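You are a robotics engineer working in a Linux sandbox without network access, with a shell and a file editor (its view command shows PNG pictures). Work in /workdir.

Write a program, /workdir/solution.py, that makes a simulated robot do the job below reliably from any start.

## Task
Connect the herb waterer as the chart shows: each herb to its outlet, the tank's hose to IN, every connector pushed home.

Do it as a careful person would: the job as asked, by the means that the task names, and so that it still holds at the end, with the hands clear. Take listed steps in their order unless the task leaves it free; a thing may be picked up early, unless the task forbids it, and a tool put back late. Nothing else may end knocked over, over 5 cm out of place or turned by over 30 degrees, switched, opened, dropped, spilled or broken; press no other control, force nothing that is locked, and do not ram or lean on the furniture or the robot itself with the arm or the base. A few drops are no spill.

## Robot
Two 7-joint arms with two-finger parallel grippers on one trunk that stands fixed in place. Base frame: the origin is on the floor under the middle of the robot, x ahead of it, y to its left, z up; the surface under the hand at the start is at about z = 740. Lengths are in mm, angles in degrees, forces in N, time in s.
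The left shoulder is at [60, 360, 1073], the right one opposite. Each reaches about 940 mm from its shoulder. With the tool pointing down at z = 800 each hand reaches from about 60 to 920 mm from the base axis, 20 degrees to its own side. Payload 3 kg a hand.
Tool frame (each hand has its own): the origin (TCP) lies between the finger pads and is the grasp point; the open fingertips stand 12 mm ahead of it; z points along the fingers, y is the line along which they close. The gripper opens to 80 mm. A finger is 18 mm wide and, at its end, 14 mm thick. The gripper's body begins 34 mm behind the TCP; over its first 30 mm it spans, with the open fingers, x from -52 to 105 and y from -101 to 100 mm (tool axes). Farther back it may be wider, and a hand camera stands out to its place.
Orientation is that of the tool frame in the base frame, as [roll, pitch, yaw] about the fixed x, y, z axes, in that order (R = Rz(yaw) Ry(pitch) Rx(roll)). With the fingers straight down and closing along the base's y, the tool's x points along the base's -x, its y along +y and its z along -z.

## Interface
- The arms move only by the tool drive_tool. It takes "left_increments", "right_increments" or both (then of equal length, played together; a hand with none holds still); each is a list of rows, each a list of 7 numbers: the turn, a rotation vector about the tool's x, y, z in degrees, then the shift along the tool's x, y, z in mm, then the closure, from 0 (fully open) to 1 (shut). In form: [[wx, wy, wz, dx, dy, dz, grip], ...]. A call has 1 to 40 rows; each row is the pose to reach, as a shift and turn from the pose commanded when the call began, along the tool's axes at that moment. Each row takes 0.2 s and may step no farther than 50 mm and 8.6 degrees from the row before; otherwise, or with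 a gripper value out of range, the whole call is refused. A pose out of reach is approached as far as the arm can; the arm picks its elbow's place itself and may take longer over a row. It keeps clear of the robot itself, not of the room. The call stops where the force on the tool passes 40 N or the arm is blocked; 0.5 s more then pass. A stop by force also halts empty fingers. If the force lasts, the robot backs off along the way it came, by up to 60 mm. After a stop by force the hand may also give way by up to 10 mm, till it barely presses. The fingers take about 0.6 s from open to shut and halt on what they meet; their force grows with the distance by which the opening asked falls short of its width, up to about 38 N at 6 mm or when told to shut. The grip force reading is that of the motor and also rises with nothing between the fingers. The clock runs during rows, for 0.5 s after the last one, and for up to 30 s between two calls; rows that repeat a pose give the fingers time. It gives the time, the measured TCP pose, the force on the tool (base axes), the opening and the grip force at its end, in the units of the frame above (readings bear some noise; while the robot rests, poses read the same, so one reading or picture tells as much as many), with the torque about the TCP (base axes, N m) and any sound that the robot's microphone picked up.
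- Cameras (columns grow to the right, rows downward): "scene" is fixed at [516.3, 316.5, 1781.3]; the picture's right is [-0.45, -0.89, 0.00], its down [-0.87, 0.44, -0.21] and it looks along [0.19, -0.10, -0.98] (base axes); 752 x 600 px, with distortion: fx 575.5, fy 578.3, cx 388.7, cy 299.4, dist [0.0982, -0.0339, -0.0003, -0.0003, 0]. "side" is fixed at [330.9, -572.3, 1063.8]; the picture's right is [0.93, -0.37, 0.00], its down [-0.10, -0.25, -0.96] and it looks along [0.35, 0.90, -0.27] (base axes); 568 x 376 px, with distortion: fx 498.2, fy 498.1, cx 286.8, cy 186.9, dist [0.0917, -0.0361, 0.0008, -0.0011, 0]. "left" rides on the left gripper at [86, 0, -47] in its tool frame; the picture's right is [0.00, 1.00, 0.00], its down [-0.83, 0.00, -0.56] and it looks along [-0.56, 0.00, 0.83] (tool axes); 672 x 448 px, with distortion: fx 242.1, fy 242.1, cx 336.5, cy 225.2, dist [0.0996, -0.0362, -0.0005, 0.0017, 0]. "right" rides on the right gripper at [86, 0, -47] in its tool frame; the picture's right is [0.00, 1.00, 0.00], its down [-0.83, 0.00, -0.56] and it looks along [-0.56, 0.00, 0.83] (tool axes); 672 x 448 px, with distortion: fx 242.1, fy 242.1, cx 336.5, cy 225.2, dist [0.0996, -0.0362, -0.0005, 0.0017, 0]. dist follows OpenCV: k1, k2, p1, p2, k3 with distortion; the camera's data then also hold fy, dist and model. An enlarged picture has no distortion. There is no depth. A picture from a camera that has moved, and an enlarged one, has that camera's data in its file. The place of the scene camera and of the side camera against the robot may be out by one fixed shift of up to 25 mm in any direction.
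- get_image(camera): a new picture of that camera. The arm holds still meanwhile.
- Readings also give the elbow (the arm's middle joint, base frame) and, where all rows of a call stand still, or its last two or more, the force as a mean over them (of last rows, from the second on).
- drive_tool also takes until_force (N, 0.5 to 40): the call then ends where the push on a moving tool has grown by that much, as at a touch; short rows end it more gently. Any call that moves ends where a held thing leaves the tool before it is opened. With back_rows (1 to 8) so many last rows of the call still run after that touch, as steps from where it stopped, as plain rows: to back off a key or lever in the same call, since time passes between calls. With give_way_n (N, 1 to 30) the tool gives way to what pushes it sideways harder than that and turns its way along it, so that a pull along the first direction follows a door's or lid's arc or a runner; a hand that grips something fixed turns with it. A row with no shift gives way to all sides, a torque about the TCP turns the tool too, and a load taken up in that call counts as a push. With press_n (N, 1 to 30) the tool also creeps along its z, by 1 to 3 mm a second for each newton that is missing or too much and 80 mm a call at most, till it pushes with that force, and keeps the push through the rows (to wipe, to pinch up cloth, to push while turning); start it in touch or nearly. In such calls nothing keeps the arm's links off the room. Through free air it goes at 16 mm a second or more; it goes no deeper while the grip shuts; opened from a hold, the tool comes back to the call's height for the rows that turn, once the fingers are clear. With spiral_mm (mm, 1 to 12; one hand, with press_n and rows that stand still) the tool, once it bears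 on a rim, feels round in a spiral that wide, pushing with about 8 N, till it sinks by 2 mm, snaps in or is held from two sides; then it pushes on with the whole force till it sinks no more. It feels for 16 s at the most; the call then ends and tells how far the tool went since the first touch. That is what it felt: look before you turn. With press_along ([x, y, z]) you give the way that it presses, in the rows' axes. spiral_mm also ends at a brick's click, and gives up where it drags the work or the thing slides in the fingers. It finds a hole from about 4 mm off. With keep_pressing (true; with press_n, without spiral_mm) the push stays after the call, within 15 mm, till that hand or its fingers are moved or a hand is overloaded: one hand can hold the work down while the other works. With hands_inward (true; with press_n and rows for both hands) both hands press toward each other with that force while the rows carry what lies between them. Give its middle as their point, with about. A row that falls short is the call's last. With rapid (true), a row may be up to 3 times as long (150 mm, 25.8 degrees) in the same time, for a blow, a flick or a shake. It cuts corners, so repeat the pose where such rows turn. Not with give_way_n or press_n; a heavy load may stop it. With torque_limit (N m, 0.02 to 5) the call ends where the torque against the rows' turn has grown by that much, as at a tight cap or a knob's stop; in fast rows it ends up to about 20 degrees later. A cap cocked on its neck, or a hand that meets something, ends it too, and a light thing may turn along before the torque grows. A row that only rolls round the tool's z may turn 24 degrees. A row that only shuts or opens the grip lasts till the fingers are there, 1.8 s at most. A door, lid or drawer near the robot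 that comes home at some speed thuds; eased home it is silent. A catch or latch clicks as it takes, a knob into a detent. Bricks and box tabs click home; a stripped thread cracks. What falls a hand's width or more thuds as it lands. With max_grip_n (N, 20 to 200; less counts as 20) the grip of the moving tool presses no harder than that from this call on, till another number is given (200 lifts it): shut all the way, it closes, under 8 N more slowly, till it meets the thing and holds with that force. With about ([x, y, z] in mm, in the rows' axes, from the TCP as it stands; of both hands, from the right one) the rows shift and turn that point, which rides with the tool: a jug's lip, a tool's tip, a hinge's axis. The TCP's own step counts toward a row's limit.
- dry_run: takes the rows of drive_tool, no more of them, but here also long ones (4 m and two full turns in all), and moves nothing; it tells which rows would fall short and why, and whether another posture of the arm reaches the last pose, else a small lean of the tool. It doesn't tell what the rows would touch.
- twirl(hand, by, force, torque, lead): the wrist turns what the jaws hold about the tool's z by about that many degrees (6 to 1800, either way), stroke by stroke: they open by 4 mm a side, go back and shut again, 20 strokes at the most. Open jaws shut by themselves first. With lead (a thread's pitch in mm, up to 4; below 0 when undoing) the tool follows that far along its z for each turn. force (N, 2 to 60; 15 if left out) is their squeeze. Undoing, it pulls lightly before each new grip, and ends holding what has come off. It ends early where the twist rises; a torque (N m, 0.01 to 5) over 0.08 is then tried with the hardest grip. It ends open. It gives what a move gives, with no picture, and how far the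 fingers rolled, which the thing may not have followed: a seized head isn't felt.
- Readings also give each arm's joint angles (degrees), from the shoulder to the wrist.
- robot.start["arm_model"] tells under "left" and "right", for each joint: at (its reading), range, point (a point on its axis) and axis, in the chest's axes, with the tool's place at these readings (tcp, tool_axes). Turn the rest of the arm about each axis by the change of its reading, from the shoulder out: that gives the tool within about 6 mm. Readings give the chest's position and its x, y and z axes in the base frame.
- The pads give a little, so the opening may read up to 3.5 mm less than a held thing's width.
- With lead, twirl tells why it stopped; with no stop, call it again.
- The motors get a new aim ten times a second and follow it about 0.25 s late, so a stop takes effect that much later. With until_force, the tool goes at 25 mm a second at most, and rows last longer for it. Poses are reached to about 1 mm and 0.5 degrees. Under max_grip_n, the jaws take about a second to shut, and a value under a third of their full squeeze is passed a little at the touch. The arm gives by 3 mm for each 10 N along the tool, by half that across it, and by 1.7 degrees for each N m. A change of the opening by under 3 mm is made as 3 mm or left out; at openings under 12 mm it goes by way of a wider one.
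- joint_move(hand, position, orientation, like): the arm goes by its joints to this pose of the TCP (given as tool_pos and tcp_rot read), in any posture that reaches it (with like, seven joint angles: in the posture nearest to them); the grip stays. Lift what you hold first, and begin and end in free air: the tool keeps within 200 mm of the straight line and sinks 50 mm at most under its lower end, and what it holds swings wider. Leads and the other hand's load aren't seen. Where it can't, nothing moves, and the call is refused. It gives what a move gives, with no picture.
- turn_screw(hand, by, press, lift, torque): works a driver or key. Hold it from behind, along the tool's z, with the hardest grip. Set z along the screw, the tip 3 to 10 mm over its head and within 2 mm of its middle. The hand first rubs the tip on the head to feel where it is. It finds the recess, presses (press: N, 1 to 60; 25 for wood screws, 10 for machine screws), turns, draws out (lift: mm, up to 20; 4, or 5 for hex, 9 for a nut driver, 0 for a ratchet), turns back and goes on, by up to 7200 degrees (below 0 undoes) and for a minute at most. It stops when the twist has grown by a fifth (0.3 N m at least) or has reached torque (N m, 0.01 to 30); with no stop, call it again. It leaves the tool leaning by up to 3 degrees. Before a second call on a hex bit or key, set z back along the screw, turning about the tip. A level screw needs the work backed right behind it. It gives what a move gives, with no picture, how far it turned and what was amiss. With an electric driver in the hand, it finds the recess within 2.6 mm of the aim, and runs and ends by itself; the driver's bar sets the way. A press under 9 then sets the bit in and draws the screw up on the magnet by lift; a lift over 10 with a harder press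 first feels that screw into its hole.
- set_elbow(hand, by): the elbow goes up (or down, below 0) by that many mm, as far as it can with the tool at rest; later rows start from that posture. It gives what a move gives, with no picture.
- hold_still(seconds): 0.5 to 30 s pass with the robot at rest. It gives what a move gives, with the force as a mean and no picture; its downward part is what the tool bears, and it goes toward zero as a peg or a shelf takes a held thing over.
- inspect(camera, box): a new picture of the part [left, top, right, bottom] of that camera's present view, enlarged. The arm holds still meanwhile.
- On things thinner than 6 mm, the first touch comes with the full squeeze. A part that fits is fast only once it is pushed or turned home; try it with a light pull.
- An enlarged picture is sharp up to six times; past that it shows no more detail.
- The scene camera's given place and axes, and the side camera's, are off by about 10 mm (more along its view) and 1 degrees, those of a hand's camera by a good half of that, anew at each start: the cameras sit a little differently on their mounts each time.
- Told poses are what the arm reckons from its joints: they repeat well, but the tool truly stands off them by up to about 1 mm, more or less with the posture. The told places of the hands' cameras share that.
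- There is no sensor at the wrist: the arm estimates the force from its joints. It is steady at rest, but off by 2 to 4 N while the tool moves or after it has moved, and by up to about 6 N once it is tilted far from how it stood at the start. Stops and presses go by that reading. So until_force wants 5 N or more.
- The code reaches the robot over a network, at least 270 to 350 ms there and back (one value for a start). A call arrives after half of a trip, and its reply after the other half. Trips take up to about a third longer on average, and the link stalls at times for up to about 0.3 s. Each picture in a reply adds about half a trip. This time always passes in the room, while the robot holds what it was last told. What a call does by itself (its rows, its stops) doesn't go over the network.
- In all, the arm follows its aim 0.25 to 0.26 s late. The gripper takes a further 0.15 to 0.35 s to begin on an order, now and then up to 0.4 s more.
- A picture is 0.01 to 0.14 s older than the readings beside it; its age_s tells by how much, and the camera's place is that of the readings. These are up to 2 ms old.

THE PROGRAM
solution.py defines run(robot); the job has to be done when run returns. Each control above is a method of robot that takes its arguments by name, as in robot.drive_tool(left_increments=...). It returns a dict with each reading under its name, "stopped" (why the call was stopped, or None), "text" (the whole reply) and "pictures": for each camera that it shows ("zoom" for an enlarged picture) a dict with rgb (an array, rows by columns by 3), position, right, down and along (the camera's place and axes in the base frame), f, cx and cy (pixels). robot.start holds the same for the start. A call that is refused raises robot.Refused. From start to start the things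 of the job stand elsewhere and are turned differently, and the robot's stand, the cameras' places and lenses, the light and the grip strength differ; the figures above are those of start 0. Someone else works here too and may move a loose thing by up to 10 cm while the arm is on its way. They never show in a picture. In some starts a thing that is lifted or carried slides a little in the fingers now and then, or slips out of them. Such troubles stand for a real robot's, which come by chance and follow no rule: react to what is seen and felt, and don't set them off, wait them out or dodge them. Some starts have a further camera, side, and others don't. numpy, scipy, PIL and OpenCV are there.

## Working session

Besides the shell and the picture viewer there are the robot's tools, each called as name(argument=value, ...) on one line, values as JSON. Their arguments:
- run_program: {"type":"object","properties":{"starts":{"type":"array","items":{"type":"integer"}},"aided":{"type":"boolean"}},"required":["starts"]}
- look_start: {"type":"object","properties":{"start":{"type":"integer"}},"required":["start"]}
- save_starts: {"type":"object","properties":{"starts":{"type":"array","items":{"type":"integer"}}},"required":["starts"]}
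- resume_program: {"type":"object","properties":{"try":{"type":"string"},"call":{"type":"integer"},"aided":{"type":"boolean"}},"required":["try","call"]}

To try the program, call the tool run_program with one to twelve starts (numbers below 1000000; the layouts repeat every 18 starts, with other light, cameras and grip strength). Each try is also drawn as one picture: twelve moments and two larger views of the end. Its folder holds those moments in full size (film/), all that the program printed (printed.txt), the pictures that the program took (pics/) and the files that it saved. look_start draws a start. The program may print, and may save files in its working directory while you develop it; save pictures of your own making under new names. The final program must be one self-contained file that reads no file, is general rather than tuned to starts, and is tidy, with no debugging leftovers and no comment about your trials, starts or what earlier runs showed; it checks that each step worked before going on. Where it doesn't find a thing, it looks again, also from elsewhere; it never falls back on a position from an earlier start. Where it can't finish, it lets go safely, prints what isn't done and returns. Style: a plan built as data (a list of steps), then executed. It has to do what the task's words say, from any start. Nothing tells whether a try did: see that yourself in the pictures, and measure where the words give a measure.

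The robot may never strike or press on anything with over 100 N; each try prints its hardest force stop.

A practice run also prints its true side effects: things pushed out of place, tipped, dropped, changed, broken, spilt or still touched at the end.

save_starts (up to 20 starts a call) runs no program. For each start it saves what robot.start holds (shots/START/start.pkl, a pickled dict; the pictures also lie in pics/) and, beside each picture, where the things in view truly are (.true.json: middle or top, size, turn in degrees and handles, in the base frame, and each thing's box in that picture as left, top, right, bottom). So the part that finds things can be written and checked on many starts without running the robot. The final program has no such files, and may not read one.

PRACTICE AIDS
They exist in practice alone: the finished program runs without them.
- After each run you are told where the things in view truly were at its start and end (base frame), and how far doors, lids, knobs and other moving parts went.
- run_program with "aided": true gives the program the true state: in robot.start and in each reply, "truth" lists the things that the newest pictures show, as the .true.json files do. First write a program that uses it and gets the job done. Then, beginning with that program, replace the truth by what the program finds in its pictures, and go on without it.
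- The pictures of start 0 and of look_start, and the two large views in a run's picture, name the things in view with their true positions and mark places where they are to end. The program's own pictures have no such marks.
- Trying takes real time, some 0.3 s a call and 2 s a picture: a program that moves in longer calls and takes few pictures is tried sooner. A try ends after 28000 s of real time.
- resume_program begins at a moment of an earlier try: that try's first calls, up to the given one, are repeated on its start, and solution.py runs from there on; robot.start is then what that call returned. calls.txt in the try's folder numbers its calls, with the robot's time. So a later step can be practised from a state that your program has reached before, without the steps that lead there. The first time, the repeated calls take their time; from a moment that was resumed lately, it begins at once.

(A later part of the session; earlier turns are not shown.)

View /workdir/tmp/a.png

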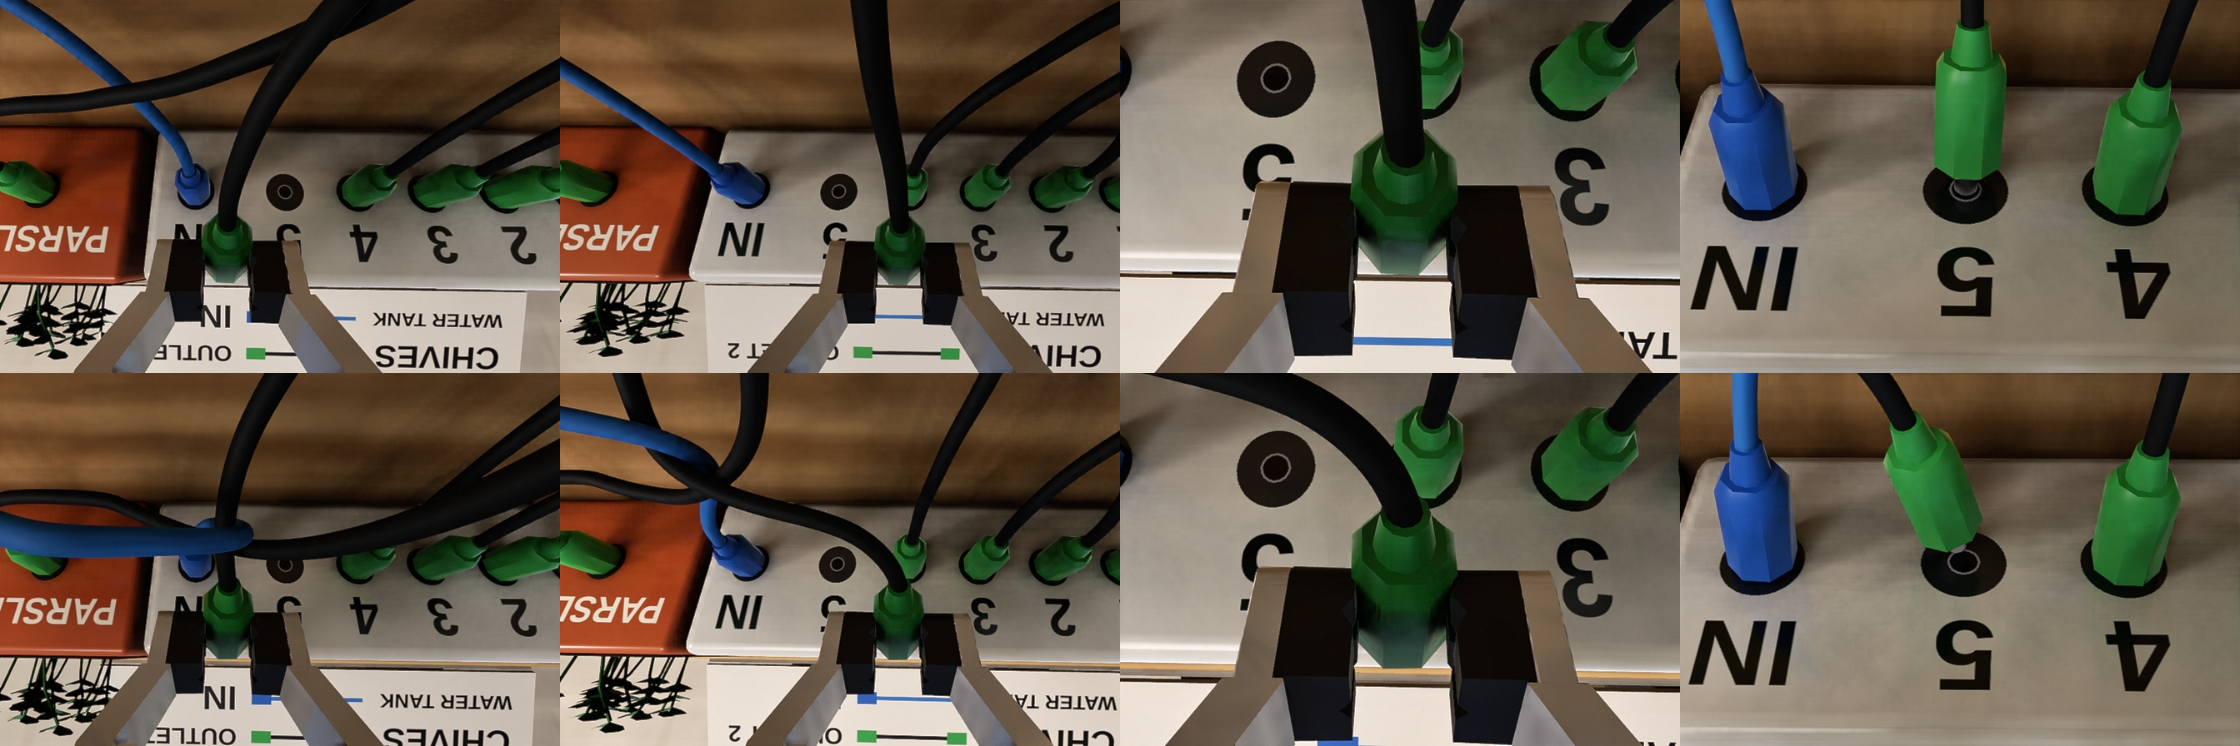

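```bash
cd /workdir; ls; wc -l src/*.py; cat build.sh; cat src/p1_base.py
```

```text
build.sh
dev.py
ed.py
ev.sh
ex.py
ex0.py
exh.py
exlib.py
geo.py
keep
kin.py
lg.py
mm.py
mont.py
names.py
pc.py
pe.py
pe2.py
pics
runs
shots
solution.py
src
start0
sv.py
sv2.py
t1.py
t2.py
t3.py
t4.py
t5.py
t6.py
tj.py
tmp
    21 src/dev_head.py
    84 src/dev_tail.py
   350 src/p1_base.py
   172 src/p2_row.py
    96 src/p3_chart.py
   145 src/p4_conn.py
   118 src/p5_survey.py
   181 src/p5_trace.py
   645 src/p6_skills.py
   238 src/p7_plan.py
  2050 total
cd /workdir; cat src/p*.py src/dev_tail.py > solution.py; python -c "import ast;ast.parse(open('solution.py').read())"; python -m pyflakes solution.py 2>/dev/null
"""Connects the herb waterer as its chart shows.

The hand cameras find the sockets and are calibrated on them, and the chart is
read against the labels over the sockets. That gives the plan: one step for
each connector. Every step surveys the table, traces the tubes, takes a
connector, pushes it home and checks that it sits.

Lengths are in mm, angles in degrees, forces in N.
"""
from contextlib import suppress
from dataclasses import dataclass, replace
from functools import cache
from itertools import combinations, islice, product

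import cv2
import numpy as np
from scipy import ndimage
from scipy.optimize import least_squares, linear_sum_assignment
from scipy.spatial.transform import Rotation

# The robot.
SHOULDER = {"left": np.array([60.0, 360.0, 1073.0]), "right": np.array([60.0, -360.0, 1073.0])}
SIDE = {"left": 1.0, "right": -1.0}
CAMERA_IN_TOOL = np.array([86.0, 0.0, -47.0])
FULL_OPENING = 80.0
WRIST_LENGTH, WRIST_OFFSET = 207.0, 88.0
WRIST_MIDDLE, WRIST_RANGE = -32.0, 168.0
LONGEST_STRETCH, FARTHEST_ACROSS = 710.0, 260.0
NOMINAL_TABLE = 740.0

# The equipment.
SOCKET_COUNT = 11
SOCKET_HEIGHT = 40.0
SOCKET_RADIUS = 10.0

UP = np.array([0.0, 0.0, 1.0])


class Trouble(Exception):
    """An action did not work out; the message tells what was seen or felt."""


def unit(vector):
    return vector / np.linalg.norm(vector, axis=-1, keepdims=True)


def wrap(angle):
    return (angle + 180.0) % 360.0 - 180.0


def heading(yaw, pitch=0.0):
    """The unit vector with this bearing and this rise."""
    yaw, pitch = np.radians([yaw, pitch])
    return np.array([np.cos(yaw) * np.cos(pitch), np.sin(yaw) * np.cos(pitch), np.sin(pitch)])


def bearing(vector):
    return float(np.degrees(np.arctan2(vector[1], vector[0])))


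def ring(radius, count=32):
    angles = np.linspace(0, 2 * np.pi, count, endpoint=False)
    return radius * np.column_stack([np.cos(angles), np.sin(angles)])


def disc_kernel(radius):
    size = 2 * int(round(radius)) + 1
    return cv2.getStructuringElement(cv2.MORPH_ELLIPSE, (size, size))


def sample(image, pixels):
    """The image's values at fractional (column, row) places."""
    return ndimage.map_coordinates(image, [pixels[..., 1], pixels[..., 0]], order=1, mode="nearest")


# ---------------------------------------------------------------- pictures

@dataclass
class View:
    """A picture with its camera; the rows of `axes` are its right, down and along."""
    rgb: np.ndarray
    position: np.ndarray
    axes: np.ndarray
    focal: np.ndarray
    centre: np.ndarray
    distortion: np.ndarray

    @classmethod
    def of(cls, picture):
        axes = np.array([picture["right"], picture["down"], picture["along"]], float)
        return cls(np.asarray(picture["rgb"]), np.array(picture["position"], float),
                   Rotation.from_matrix(axes).as_matrix(),
                   np.array([picture["f"], picture.get("fy", picture["f"])], float),
                   np.array([picture["cx"], picture["cy"]], float),
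                   np.array(picture.get("dist", np.zeros(5)), float))

    @property
    def size(self):
        return np.array(self.rgb.shape[1::-1])

    def remounted(self, mount):
        """The view with its camera shifted by mount[:3] and turned by mount[3:], in its own axes."""
        turn = Rotation.from_rotvec(mount[3:], degrees=True).as_matrix()
        return replace(self, position=self.position + mount[:3] @ self.axes, axes=turn.T @ self.axes)

    def project(self, points):
        """The pixels of points; those behind or far beside the camera land outside the picture."""
        local = (np.asarray(points, float) - self.position) @ self.axes.T
        x, y = np.moveaxis(local[..., :2] / np.maximum(local[..., 2:], 1.0), -1, 0)
        k1, k2, p1, p2, k3 = self.distortion
        r2 = np.minimum(x * x + y * y, 2.6)
        gain = 1 + r2 * (k1 + r2 * (k2 + r2 * k3))
        bent = np.stack([x * gain + 2 * p1 * x * y + p2 * (r2 + 2 * x * x),
                         y * gain + 2 * p2 * x * y + p1 * (r2 + 2 * y * y)], -1)
        return np.where(local[..., 2:] > 1.0, bent * self.focal + self.centre, -1e4)

    def rays(self, pixels):
        flat = ((np.asarray(pixels, float) - self.centre) / self.focal).reshape(-1, 1, 2)
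        flat = cv2.undistortPoints(flat, np.eye(3), self.distortion).reshape(-1, 2)
        rays = unit(np.column_stack([flat, np.ones(len(flat))]) @ self.axes)
        return rays.reshape(np.shape(pixels)[:-1] + (3,))

    def on_plane(self, pixels, point, normal=UP):
        rays = self.rays(pixels)
        return self.position + rays * ((point - self.position) @ normal / (rays @ normal))[..., None]

    def shows(self, points, margin=0.0):
        pixels = self.project(points)
        return np.all((pixels >= margin) & (pixels <= self.size - 1 - margin), axis=-1)

    def scale_at(self, point):
        """Pixels per mm at a point."""
        return self.focal[0] / ((point - self.position) @ self.axes[2])

    def resample(self, grid):
        """The picture's colours at a grid of points."""
        pixels = self.project(grid).astype(np.float32)
        return cv2.remap(self.rgb, pixels[..., 0], pixels[..., 1], cv2.INTER_LINEAR)


def plane_grid(origin, right, down, width, height, step):
    """The points of an image that lies in a plane, with `origin` at its top left."""
    across, along = np.arange(0, width, step), np.arange(0, height, step)
    return origin + across[None, :, None] * right + along[:, None, None] * down


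def mosaic(views, grid):
    """The colours at a grid of points, each from the last view that shows it, and where any does."""
    image = np.zeros(grid.shape, np.uint8)
    seen = np.zeros(grid.shape[:2], bool)
    for view in views:
        shown = view.shows(grid, 1.0)
        image[shown] = view.resample(grid)[shown]
        seen |= shown
    return image, seen


# -------------------------------------------------------------------- arms

@dataclass
class Pose:
    """A place of the tool. With all angles 0 the fingers point down and the camera looks along x;
    tilt swings the fingers the way that the camera looks, and roll leans the hand sideways."""
    position: np.ndarray
    yaw: float = 0.0
    tilt: float = 0.0
    roll: float = 0.0

    @property
    def angles(self):
        return np.array([self.yaw, self.tilt, self.roll])

    @property
    def axes(self):
        turn = Rotation.from_euler("ZXY", [self.yaw, self.roll, -self.tilt], degrees=True)
        return turn.as_matrix() @ np.diag([-1.0, 1.0, -1.0])

    def shifted(self, by):
        return replace(self, position=self.position + by)

    def at_height(self, z):
        return self.shifted((z - self.position[2]) * UP)

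    def toward(self, other, part):
        return Pose(self.position + part * (other.position - self.position),
                    *(self.angles + part * (other.angles - self.angles)))

    def to_base(self, points):
        return self.position + np.asarray(points) @ self.axes.T

    def to_tool(self, points):
        return (np.asarray(points) - self.position) @ self.axes


class Link:
    """The robot and its latest readings."""

    def __init__(self, robot):
        self.robot = robot
        self.readings = dict(robot.start)

    def call(self, control, **arguments):
        try:
            reply = getattr(self.robot, control)(**arguments)
        except self.robot.Refused as refusal:
            raise Trouble(f"the robot refused {control}: {refusal}") from refusal
        self.readings.update(reply)
        return reply


class Arm:
    """One arm with its gripper and its camera."""

    def __init__(self, link, name):
        self.link, self.name = link, name
        self.side = SIDE[name]
        self.asked_opening = self.opening
        self.mount = np.zeros(6)
        self.last_yaw = 0.0
        self.first_pose, self.first_view = self.pose, View.of(link.readings["pictures"][name])

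    @property
    def pose(self):
        axes = Rotation.from_euler("xyz", self.reading("tcp_rot"), degrees=True).as_matrix()
        yaw, roll, lean = Rotation.from_matrix(axes @ np.diag([-1.0, 1.0, -1.0])).as_euler("ZXY", degrees=True)
        return Pose(self.reading("tool_pos"), self.last_yaw + wrap(yaw - self.last_yaw), -lean, roll)

    @property
    def opening(self):
        return float(self.reading("opening"))

    @property
    def force(self):
        return self.reading("force")

    def reading(self, what):
        return np.array(self.link.readings[f"{self.name}_{what}"], float)

    def play(self, poses, **options):
        """Drives through poses, one a row, and tells why it stopped early, if it did."""
        for first in range(0, len(poses), 40):
            start, rows = self.pose, []
            for pose in poses[first:first + 40]:
                turn = Rotation.from_matrix(start.axes.T @ pose.axes).as_rotvec(degrees=True)
                row = [*turn, *start.to_tool(pose.position), np.clip(1 - self.asked_opening / FULL_OPENING, 0, 1)]
                rows.append([float(value) for value in row])
            reply = self.link.call("drive_tool", **{f"{self.name}_increments": rows}, **options)
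            self.last_yaw = min(poses[first:first + 40],
                                key=lambda pose: abs(wrap(pose.yaw - self.pose.yaw))).yaw
            if reply["stopped"]:
                return reply["stopped"]
        return None

    def glide(self, *waypoints, speed=200.0, **options):
        """Goes through waypoints, easing in and out, and tells why it stopped early, if it did."""
        path = [self.pose, *waypoints]
        rows_for = [max(np.linalg.norm(b.position - a.position) / (0.2 * speed),
                        np.linalg.norm(b.angles - a.angles) / 7.0, 1e-3) for a, b in zip(path, path[1:])]
        marks = np.concatenate([[0.0], np.cumsum(rows_for)])
        pace = np.ones(int(np.ceil(marks[-1])) + 1)
        pace[[0, -1]] = 0.5
        poses = []
        for mark in np.cumsum(pace) / pace.sum() * marks[-1]:
            leg = min(np.searchsorted(marks, mark) - 1, len(rows_for) - 1)
            poses.append(path[leg].toward(path[leg + 1], (mark - marks[leg]) / rows_for[leg]))
        return self.play(poses + poses[-1:], **options)

    def move(self, *waypoints, speed=200.0, **options):
        """Glides through free air and makes sure of having arrived."""
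        stopped = self.glide(*waypoints, speed=speed, **options)
        if stopped:
            raise Trouble(f"the {self.name} hand was stopped: {stopped}")
        if not self.is_at(waypoints[-1], 3.0):
            self.glide(waypoints[-1], speed=speed / 2, **options)
        if not self.is_at(waypoints[-1], 5.0):
            raise Trouble(f"the {self.name} hand does not reach {np.round(waypoints[-1].position)}")

    def swing(self, pose):
        """Goes to a pose in free air by the joints, as nearly in the plain posture with the elbow up as may be.
        Where they find no way, they go to a place over it, and the rest of the way is straight."""
        aim, turn = self.aim_and_turn(pose)
        pose = replace(pose, yaw=aim + self.side * turn)
        for higher in (0.0, 60.0):
            with suppress(Trouble):
                self.link.call("joint_move", hand=self.name, position=(pose.position + higher * UP).tolist(),
                               orientation=Rotation.from_matrix(pose.axes).as_euler("xyz", degrees=True).tolist(),
                               like=[-self.side * aim, 10.0, 0.0, 120.0, 0.0, 45.0, turn])
                self.last_yaw = pose.yaw
                break
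            note("swing refused", higher)
        if not self.is_at(pose, 5.0):
            self.move(pose)

    def settle(self, pose, **options):
        """Moves to a pose and takes out what error is left."""
        self.move(pose, speed=80.0, **options)
        if not self.is_at(pose, 0.4):
            self.play([pose] * 3)

    def is_at(self, pose, tolerance):
        now = self.pose
        return (np.linalg.norm(now.position - pose.position) < tolerance
                and np.linalg.norm(now.angles - pose.angles) < max(tolerance, 1.0))

    def set_opening(self, opening):
        self.asked_opening = opening
        self.play([self.pose] * 3)

    def shift(self, steps, **options):
        """Shifts the tool from where it was last told to be, which under load is not where it is."""
        axes, closure = self.pose.axes, np.clip(1 - self.asked_opening / FULL_OPENING, 0, 1)
        rows = [[0.0, 0.0, 0.0, *map(float, step @ axes), float(closure)] for step in steps]
        return self.link.call("drive_tool", **{f"{self.name}_increments": rows}, **options)["stopped"]

    def aim_and_turn(self, pose):
        """The arm's bearing and the wrist's turn for a pose."""
        aim = bearing(pose.to_base([0.0, 0.0, -WRIST_LENGTH]) - SHOULDER[self.name])
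        return aim, float(wrap(self.side * (pose.yaw - aim) - WRIST_MIDDLE) + WRIST_MIDDLE)

    def posture_for(self, pose):
        """The pose with its yaw in the wrist's range, or None if this arm does not reach it."""
        wrist = pose.to_base([0.0, 0.0, -WRIST_LENGTH]) - SHOULDER[self.name]
        lengthwise = wrist @ pose.axes[:, 2]
        stretch = np.hypot(np.sqrt(wrist @ wrist - lengthwise ** 2) - WRIST_OFFSET, lengthwise)
        aim, turn = self.aim_and_turn(pose)
        if (abs(turn - WRIST_MIDDLE) > WRIST_RANGE or stretch > LONGEST_STRETCH
                or self.side * pose.position[1] < -FARTHEST_ACROSS):
            return None
        return replace(pose, yaw=aim + self.side * turn)

    def strain(self, pose):
        """How awkward a pose is for this arm: its distance, and more near the end of the wrist's turn."""
        return np.linalg.norm(pose.position - SHOULDER[self.name]) + 10 * max(self.aim_and_turn(pose)[1] - 100, 0)

    def corrected(self, picture):
        """A picture of this hand's camera, placed by the tool's reading and the calibrated mount."""
        view = View.of(picture)
        return replace(view, position=self.pose.to_base(CAMERA_IN_TOOL)).remounted(self.mount)

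    def look(self):
        return self.corrected(self.link.call("get_image", camera=self.name)["pictures"][self.name])

    def look_at(self, point, zoom):
        """An enlarged picture round a point."""
        turn = self.pose.axes @ self.first_pose.axes.T
        full = replace(self.first_view, position=self.pose.to_base(CAMERA_IN_TOOL), axes=self.first_view.axes @ turn.T)
        half = full.size / zoom / 2
        middle = np.clip(full.remounted(self.mount).project(point), half, full.size - half)
        box = [int(round(value)) for value in (*(middle - half), *(middle + half))]
        return self.corrected(self.link.call("inspect", camera=self.name, box=box)["pictures"]["zoom"])
```

```bash
cd /workdir; sed -n 1,420p src/p6_skills.py
```

```text
# ------------------------------------------------------------------ skills

# The hand leans back and grips a connector's rear, which keeps its motor out of the plants.
GRIP_TILT, GRIP_BACK = 28.0, 9.0
# Heights of the tool over the table: fingertips just over the table, or just over the tubes.
DEEP, HIGH = 15.7, 20.5
# The widest gap at which a connector counts as home.
FLUSH = 0.55
GRIP_OPENING, TUBE_OPENINGS = 22.0, (28.0, 15.0)
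FINGER_WIDTH, FINGER_THICKNESS, FINGER_AHEAD = 18.0, 14.0, 12.0
FLYING_HEIGHT, CARRY_HEIGHT, CARRY_OUT = 170.0, 80.0, 135.0
PLANT_HEIGHT, TANK_HEIGHT, TANK_WIDTH = 150.0, 130.0, 105.0
# How far the tank may stand out and leave the hand room at the socket beside it.
TANK_LEEWAY = 22.0

# The places on the hand that come nearest to things, in the tool's frame.
CAMERA_POINTS = np.array([(x, y, z) for y in np.linspace(-24, 24, 7) for x, z in ((94, -45), (111, -66))], float)
HAND_POINTS = np.array(
    [(x, y, z) for y in np.linspace(-101, 101, 21) for x, z in ((-13, -34), (13, -34), (-18, -42), (18, -42))]
    + [(-52, y, z) for y in (-40, 0, 40) for z in (-43, -81)] + list(CAMERA_POINTS)
    + [(x, y, FINGER_AHEAD) for y in np.linspace(-24, 24, 5) for x in (-9, 9)], float)


def finger_prints(pose, inner, outer):
    """Points that cover the fingertips' way, from `inner` to `outer` on both sides of the tool."""
    return pose.to_base([(x, side * y, FINGER_AHEAD) for x in np.linspace(-0.55, 0.55, 10) * FINGER_WIDTH
                         for y in np.linspace(inner, outer, 10) for side in (-1, 1)])


def gap_to(connector, points):
    """How far points are from a connector, seen from above."""
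    offsets = (points - connector.position)[:, :2]
    along, across = offsets @ heading(connector.yaw)[:2], np.abs(offsets @ heading(connector.yaw + 90)[:2])
    return min(np.hypot(np.maximum(np.maximum(first - along, along - last), 0), np.maximum(across - half, 0)).min()
               for first, last, half in ((-FRONT, FRONT, HALF_WIDTH), (TAIL, FRONT + PIN_LENGTH, 3.0)))


@dataclass
class Grip:
    """How to take a connector: by its body, `back` behind its middle, or by its tube at a given pose."""
    connector: Connector
    rise: float
    back: float = GRIP_BACK
    tilt: float = GRIP_TILT
    turn: float = 0.0
    on_tube: Pose = None
    opening: float = GRIP_OPENING
    arm: Arm = None

    def pose(self, connector=None):
        """The hand's pose, for the connector where it lies or in another place."""
        if self.on_tube:
            return self.on_tube.shifted(connector.position - self.connector.position) if connector else self.on_tube
        connector = connector or self.connector
        return Pose(connector.point(-self.back) + (self.rise - HALF_WIDTH) * UP, connector.yaw + self.turn, self.tilt)

    def holds(self):
        least, most = (2.0, 8.0) if self.on_tube else (12.0, 16.5)
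        return least < self.arm.opening < most

    def check(self):
        if not self.holds():
            raise Trouble(f"the {self.arm.name} hand's opening of {self.arm.opening:.1f} mm shows a bad grip")


@dataclass
class Held:
    """A connector between the fingers: its middle in the tool's frame, and its pitch less the hand's tilt."""
    colour: str
    position: np.ndarray
    lean: float

    @classmethod
    def of(cls, connector, pose):
        return cls(connector.colour, pose.to_tool(connector.position), connector.pitch - pose.tilt)

    def connector(self, pose):
        return Connector(self.colour, pose.to_base(self.position), pose.yaw, pose.tilt + self.lean, pose.roll)

    def pose_for(self, connector):
        """The hand's pose that puts it there, as nearly as the hand's camera and motor allow."""
        pose = Pose(np.zeros(3), connector.yaw, float(np.clip(-self.lean, GRIP_TILT - 4, GRIP_TILT + 7)))
        return pose.shifted(connector.point(FRONT + PIN_LENGTH) - self.connector(pose).point(FRONT + PIN_LENGTH))


class Worker:
    """The robot, what it knows of the equipment, and its skills."""

    def __init__(self, robot):
        link = Link(robot)
        self.arms = [Arm(link, name) for name in SIDE]
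        self.active = None
        self.row = None
        self.boxes = []
        self.tank = np.zeros((0, 2))
        self.pushed_back = set()
        self.plugged = {}
        self.tubes = []
        self.unpaired = []
        self.failed_at = []
        self.raked_at = []

    # Getting about.

    def rise(self, arm):
        safe = (self.row.table if self.row else NOMINAL_TABLE) + FLYING_HEIGHT
        if arm.pose.position[2] < safe - 40:
            arm.glide(arm.pose.at_height(safe))

    def park(self, arm):
        rest = Pose(np.array([350.0, arm.side * 430.0, 1080.0]))
        if not arm.is_at(rest, 6.0):
            self.rise(arm)
            arm.swing(rest)

    def use(self, arm):
        """Clears the way for an arm by parking the other."""
        for other in self.arms:
            if other is not arm:
                self.park(other)
        self.active = arm
        return arm

    def fly(self, arm, pose):
        """Takes an empty hand to a pose, high over everything on the way."""
        self.rise(self.use(arm))
        arm.swing(pose.at_height(max(pose.position[2], self.row.table + FLYING_HEIGHT)))
        if not arm.is_at(pose, 6.0):
            arm.move(pose)

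    def hand_is_clear(self, pose, margin=5.0):
        """Whether the hand keeps off the boxes, the tank, and the plugged connectors with their raised tubes."""
        out, along, height = (self.row.measure(pose.to_base(HAND_POINTS)) - [margin, 0.0, margin]).T
        tank_out, tank_left = self.tank.max(axis=0, initial=-np.inf)
        hits = (out < tank_out) & (height < TANK_HEIGHT) & (along < tank_left + 5 + margin)
        out, alongs = out - self.row.front_at(along), self.row.measure(self.row.sockets)[:, 1]
        hits |= (out < 0) & (height < PLANT_HEIGHT) & (along < alongs[0] + 55 + margin)
        low = (out < 70) & (height < np.interp(out, [40, 70], [SOCKET_HEIGHT + HALF_WIDTH, 25.0]))
        for socket in self.plugged:
            hits |= low & (np.abs(along - alongs[socket]) < 8 + margin)
        return not hits.any()

    # Finding things.

    def find_sockets(self):
        """Finds the row of sockets and calibrates both hand cameras on it."""
        left = self.use(self.arms[0])
        line = []
        for x, y, z in ((400, 130, 1050), (330, 60, 1080), (450, 200, 1020), (330, 200, 1050)):
            pose = Pose(np.array([x, y, z], float), 0.0, 10.0)
            left.swing(pose)
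            views = [left.look_at(np.array([x + 250, y + aside, NOMINAL_TABLE + 40]), 2) for aside in (-300, 0, 300)]
            line = socket_chain([point for view in views for point in spot_sockets(view, NOMINAL_TABLE)])
            if len(line) == SOCKET_COUNT:
                break
        else:
            raise Trouble(f"{len(line)} sockets are in sight, not {SOCKET_COUNT}")
        row, views = Row(line), {arm.name: [] for arm in self.arms}
        for shift in (0, 45, -45):
            for arm, middle, far in zip(self.arms, (60, -190), (230, -110)):
                self.use(arm)
                for out, along, height, yaw, tilt, roll in (
                        (130, 0, 170, 0, -20, 0), (140, 0, 150, 0, 0, 0), (130, -120 * arm.side, 130, 35 * arm.side, 10, 0),
                        (130, 0, 140, 0, 10, 25), (130, 0, 140, 0, 10, -25), (100, 0, 100, 0, 20, 0),
                        (130, 120 * arm.side, 130, -35 * arm.side, 10, 0), (130, 0.8 * far, 130, 0, 20, 0),
                        (130, 1.25 * far, 130, 0, 20, 0)):
                    along += middle + shift
                    arm.swing(Pose(row.point(out + max(row.front_at(along), 0), along, height), row.yaw + yaw, tilt, roll))
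                    views[arm.name].append(arm.look())
            fit = adjust_bundle(row, views)
            if fit:
                self.row, mounts = fit
                for arm in self.arms:
                    arm.mount = mounts[arm.name]
                return
        raise Trouble("the views of the sockets do not agree")

    def read_chart(self):
        """The sockets that the chart joins; they also tell which sockets share a box."""
        row, arm = self.row, self.arms[0]
        for out, along, height in ((150, 0, 340), (180, 40, 290), (130, -30, 370)):
            self.fly(arm, Pose(row.point(out, along, height), row.yaw, 42.0))
            chart = arm.look_at(row.point(-180, 0, 170), 2)
            labels = []
            for middle in row.sockets + 25 * UP:
                if not any(view.shows([middle + 55 * row.left, middle - 55 * row.left], 15.0).all() for view in labels):
                    labels.append(arm.look_at(middle - 65 * row.left, 2.5))
            try:
                pairs, inlet = read_chart(chart, labels, row)
            except Trouble:
                continue
            is_pot = np.isin(np.arange(SOCKET_COUNT), [pot for pot, _ in pairs])
            self.boxes = [box.tolist() for box in np.split(np.arange(SOCKET_COUNT), np.flatnonzero(np.diff(is_pot)) + 1)]
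            return pairs, inlet
        raise Trouble("the chart could not be read")

    def overlook(self):
        """Views of the whole table from above; they also tell where the boxes stand now."""
        row, arm = self.row, self.active
        pose = Pose(row.point(175, -10, 430), row.yaw, -8.0)
        arm = arm if arm.posture_for(pose) else self.arms[arm is self.arms[0]]
        self.fly(arm, pose)
        views = [arm.look()] + [arm.look_at(row.point(135, along, 0), 2.6) for along in (-400, -135, 135, 400)]
        self.follow_boxes(views)
        return views

    def survey(self, open_sockets):
        """Maps the table and pairs the ends of the tubes that are meant for these sockets."""
        survey = Survey(self.overlook(), self.row, self.plugged.values())
        ends = [*(self.plugged[socket] for socket in open_sockets if socket in self.plugged),
                *(each for each in survey.connectors if each.colour == "green")][:len(open_sockets) + 2]
        self.tank = survey.tank
        self.tubes = find_tubes(survey, ends, len(open_sockets), self.tubes) if open_sockets else []
        self.unpaired = [end for end in ends if not self.tube_of(end)]
        return survey

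    def follow_boxes(self, views):
        """Notices where a box has been moved."""
        discs = np.array([disc for view in views for disc in spot_sockets(view, self.row.table)]).reshape(-1, 3)
        for box in self.boxes:
            others = np.delete(self.row.sockets, box, axis=0)
            own = discs[np.linalg.norm(discs[:, None] - others, axis=2).min(axis=1) > 12]
            places = match_box(self.row.sockets[box], [box.index(each) for each in self.free_sockets(box)], own)
            if np.linalg.norm(places - self.row.sockets[box], axis=1).max() > 5.0:
                note("moved", box, (places - self.row.sockets[box]).T[:2].ravel())
                self.place_box(box, places)
                self.row = Row(self.row.sockets)
                self.pushed_back -= set(box)

    def place_box(self, box, places):
        self.row.sockets[box] = places
        for socket, connector in self.plugged.items():
            vars(connector).update(vars(self.home_of(socket, connector.colour)))

    def free_sockets(self, box):
        return [socket for socket in box if socket not in self.plugged]

    def box_of(self, socket):
        return next(box for box in self.boxes if socket in box)

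    def home_of(self, socket, colour):
        """A connector as it sits in a socket."""
        box = self.box_of(socket)
        yaw = Row(self.row.sockets[box]).yaw if len(box) > 1 else self.row.yaw
        return Connector(colour, self.row.sockets[socket] - FRONT * heading(yaw), yaw)

    # Choosing how.

    def arms_for(self, pose):
        """The arms that reach a pose, the one that is more at ease there first."""
        return sorted((arm for arm in self.arms if arm.posture_for(pose)), key=lambda arm: arm.strain(pose))

    def has_room(self, grip, survey):
        """Whether the hand can come down and shut there without meeting anything else."""
        pose, half = grip.pose(), TUBE_RADIUS if grip.on_tube else HALF_WIDTH
        outer = grip.opening / 2 + FINGER_THICKNESS
        prints, camera = finger_prints(pose, half + 2.5, outer), pose.to_base(CAMERA_POINTS)
        others = [other for other in survey.connectors if other is not grip.connector or grip.on_tube]
        low = np.vstack([prints, camera[camera[:, 2] < self.row.table + 2 * HALF_WIDTH + 0.5]])
        if any(gap_to(other, low) < 0.5 for other in others) or not self.hand_is_clear(pose):
            return False
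        if not grip.on_tube and survey.cords_at(finger_prints(pose, 0.0, 4.0) * [1, 1, 0] + (self.row.table + 14) * UP) > 10:
            return False
        return survey.cords_at(prints) <= 3 or (grip.rise == HIGH and not survey.is_crossed(grip.connector))

    def workable(self, grips, survey):
        """Those of the grips that there is room for, once for each arm that reaches them."""
        for grip in grips:
            place = grip.pose().position
            if all(np.linalg.norm(place - failed) > 6.0 for failed in self.failed_at) and self.has_room(grip, survey):
                yield from (replace(grip, arm=arm) for arm in self.arms_for(grip.pose()))

    def direct_grip(self, connector, socket, survey):
        """The best grip by a hand that can take the connector straight to the socket, or None."""
        home = self.home_of(socket, connector.colour)
        grips = self.workable([Grip(connector, DEEP), Grip(connector, HIGH, GRIP_BACK - 1.5)], survey)
        return next((grip for grip in grips if grip.arm.posture_for(grip.pose(home).shifted(5 * home.axis))), None)

    def tube_grips(self, connector, path):
        """The grips along these points of a connector's tube."""
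        for before, point, after, turn in ((*points, turn) for points in zip(path, path[2:], path[4:]) for turn in (0, 180)):
            pose = Pose(point, bearing(before - after) + turn, 12.0).at_height(self.row.table + 14.4)
            for opening in TUBE_OPENINGS:
                yield Grip(connector, DEEP, on_tube=pose.shifted(-1.0 * heading(pose.yaw)), opening=opening)

    def any_grips(self, connector, survey):
        """The grips by which a connector can at least be moved: on its body, then on its tube."""
        grips = [Grip(connector, rise, back if turn == 0 else -back, 20.0, turn)
                 for back in (3.0, -4.0, 9.0, -11.0) for rise in (DEEP, HIGH) for turn in (0.0, 180.0)]
        return self.workable([*grips, *self.tube_grips(connector, self.path_of(connector, survey)[2:90])], survey)

    def tube_of(self, connector):
        return next((tube for tube in self.tubes if connector in tube.ends), None)

    def loose_tubes(self, survey):
        return [tube for tube in self.tubes if all(end in survey.connectors for end in tube.ends)]

    def path_of(self, connector, survey):
        """The points of a connector's tube from its boot on."""
        tube = self.tube_of(connector)
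        return tube.path_from(connector) if tube and len(tube.path) else first_stretch(survey, connector)

    def free_place(self, grip, survey, socket, least):
        """A place at least so far off, with room round it, where a gripped connector can be laid, and taken
        to its socket from, without pulling at a plug or bowing its tube over the table's edge."""
        row, old, tube = self.row, grip.connector, self.tube_of(grip.connector)
        anchor = tube.other_end(old).point(TAIL) if tube else row.sockets[-1]
        longest = max(np.linalg.norm(old.point(TAIL) - anchor),
                      TUBE_LENGTH + (70 if tube in self.loose_tubes(survey) else -70))
        others = sum((survey.silhouette(other) for other in survey.connectors if other is not old), np.uint8(0) * survey.cords)
        room, open_table = (cv2.distanceTransform((busy == 0).astype(np.uint8), cv2.DIST_L2, 3)
                            for busy in (others, survey.cords))
        to_grip = (grip.pose().position - old.position) * [1, 1, 0]
        places = []
        for out, along, turn in product(range(115, 216, 10), range(-450, 451, 10), [0] if grip.on_tube else [0, -25, 25]):
            new = Connector(old.colour, row.point(out, along, HALF_WIDTH), old.yaw + turn)
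            way = new.position - old.position
            pulls = way @ unit(to_grip) > max(np.linalg.norm(way) / 2, np.linalg.norm(to_grip) / 8)
            if np.linalg.norm(way) > least and (pulls or not grip.on_tube):
                pixels = survey.pixels([new.point(ahead) for ahead in (-12, 0, 12)])
                reach = reach_of(row, anchor, new.point(TAIL), TUBE_LENGTH + 10) if tube else 0.0
                places.append((np.linalg.norm(way) / 5 + abs(turn) / 5 + 0.7 * max(reach - survey.edge + 45, 0)
                               - min(sample(room, pixels).min(), 36)
                               - 0.5 * min(sample(open_table, pixels).min(), 12), new))
        for _, new in sorted(places, key=lambda place: place[0]):
            again = Grip(new, HIGH)
            takers = [arm for arm in self.arms if socket is None or arm.posture_for(again.pose(self.home_of(socket, old.colour)))]
            if (np.linalg.norm(new.point(TAIL) - anchor) < longest
                    and grip.arm.posture_for(grip.pose(new)) and self.hand_is_clear(grip.pose(new))
                    and self.hand_is_clear(again.pose(), 12.0)
                    and any(arm.posture_for(again.pose().shifted(-20 * arm.side * row.left)) for arm in takers)):
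                return new
        return None

    def rake_start(self, connector, survey):
        """An arm and a pose for its shut fingers between the boxes and a connector or its tube, or None.
        Where raking has not moved the connector, it is tried once more, farther along the tube."""
        row = self.row
        tried = [start for place, start in self.raked_at if np.linalg.norm(place - connector.position) < 8]
        places = [(connector.point(-4), HALF_WIDTH, 19.5),
                  *((point, TUBE_RADIUS, 15.8) for point in self.path_of(connector, survey)[1:44])]
        places = [place for place in places if all(np.linalg.norm(place[0] - start) > 45 for start in tried)]
        for (place, half, height), tilt in product(places if len(tried) < 2 else [], (22.0, 28.0)):
            start = Pose(place + (half + 8) * row.inward, row.yaw, tilt).at_height(row.table + height)
            prints = finger_prints(start, 0.0, FINGER_THICKNESS)
            arms = self.arms_for(start)
            if arms and self.hand_is_clear(start, 2.0) and all(gap_to(each, prints) > 0.5 for each in survey.connectors):
                return arms[0], start
        return None

    # Handling.

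    def take(self, grip):
        """Looks closely at a connector and grips it; gives it as it then lies."""
        arm, connector = grip.arm, grip.connector
        pose = arm.posture_for(grip.pose())
        arm.asked_opening = grip.opening
        self.fly(arm, pose.shifted(95 * UP))
        self.failed_at.append(pose.position)
        if not grip.on_tube:
            views = [arm.look_at(connector.position, 3)]
            arm.move(pose.shifted(40 * UP))
            views.append(arm.look_at(connector.position, 2.5))
            connector, agreeing = fit_connector(connector, views, [4, 4, 1, 8, 3, 10], 5.0)
            note("close", self.row.measure(connector.position), connector.yaw, connector.pitch, agreeing)
            if agreeing < 0.45:
                raise Trouble("the connector is not as it was seen")
            aim = grip.pose(connector)
            pose = replace(aim, yaw=pose.yaw + wrap(aim.yaw - pose.yaw))
            pose = pose.at_height(max(pose.position[2] - 0.5, self.row.table + grip.rise))
        arm.settle(pose.shifted(18 * UP))
        if arm.glide(pose, speed=30.0, until_force=12.0) and arm.pose.position[2] > pose.position[2] + 2.0:
            raise Trouble("the fingers came down on something")
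        arm.set_opening(0.0)
        note("gripped", arm)
        grip.check()
        self.failed_at.clear()
        return connector

    def carry(self, grip, pose):
        """Lifts a gripped connector and takes it to a pose, as near the boxes as the hand's body allows,
        so that its tube bows out no farther than it must."""
        arm, row = grip.arm, self.row
        start, goal = row.measure([arm.pose.position, pose.position])
        lead = np.clip(goal[1] - start[1], -50, 50) * (1.0 if start[0] < CARRY_OUT + 25 else 0.3)
        arm.move(arm.pose.at_height(row.table + CARRY_HEIGHT), speed=80.0)
        grip.check()
        for out, detour in product(np.arange(CARRY_OUT, CARRY_OUT + 80, 15), (0, 1)):
            way = [replace(arm.pose, position=row.point(out, start[1] + lead, CARRY_HEIGHT)),
                   *[replace(pose, position=row.point(out, goal[1], CARRY_HEIGHT))] * detour,
                   pose.at_height(row.table + CARRY_HEIGHT)]
            if all(self.hand_is_clear(a.toward(b, part), 8.0) for a, b in zip(way, way[1:]) for part in np.arange(0, 0.9, 0.1)):
                break
        note("carry", out, detour)
        arm.move(*way, pose, speed=120.0)
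        grip.check()

    def sight(self, grip, held, socket):
        """Measures, from both sides of the socket, where its box stands now and how the connector is held."""
        arm, home, box = grip.arm, self.home_of(socket, held.colour), self.box_of(socket)
        hover = held.pose_for(home).shifted(-40 * home.axis + 30 * UP)
        aside = 32 * self.row.left * np.sign((arm.pose.position - hover.position) @ self.row.left)
        self.carry(grip, hover.shifted(aside))
        views = [arm.look_at(home.point(FRONT), 1.4)]
        arm.move(hover.shifted(-aside), speed=100.0)
        views.append(arm.look_at(home.point(FRONT), 1.4))
        old = self.row.sockets[socket].copy()
        self.place_box(box, follow_box(self.row, box, self.free_sockets(box), views))
        guess = held.connector(arm.pose)
        connector, agreeing = fit_connector(guess, [arm.look_at(guess.position, 3)], [0.15, 1, 2, 0.5, 4, 1])
        note("held", connector.position - guess.position, wrap(connector.yaw - guess.yaw), connector.pitch, guess.pitch, agreeing,
             "box", self.row.sockets[socket] - old, wrap(self.home_of(socket, "").yaw - home.yaw))
        grip.check()
        if agreeing < 0.45 or abs(connector.pitch) > 12:
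            raise Trouble("the connector has slipped in the fingers")
        return Held.of(connector, arm.pose)

    @staticmethod
```

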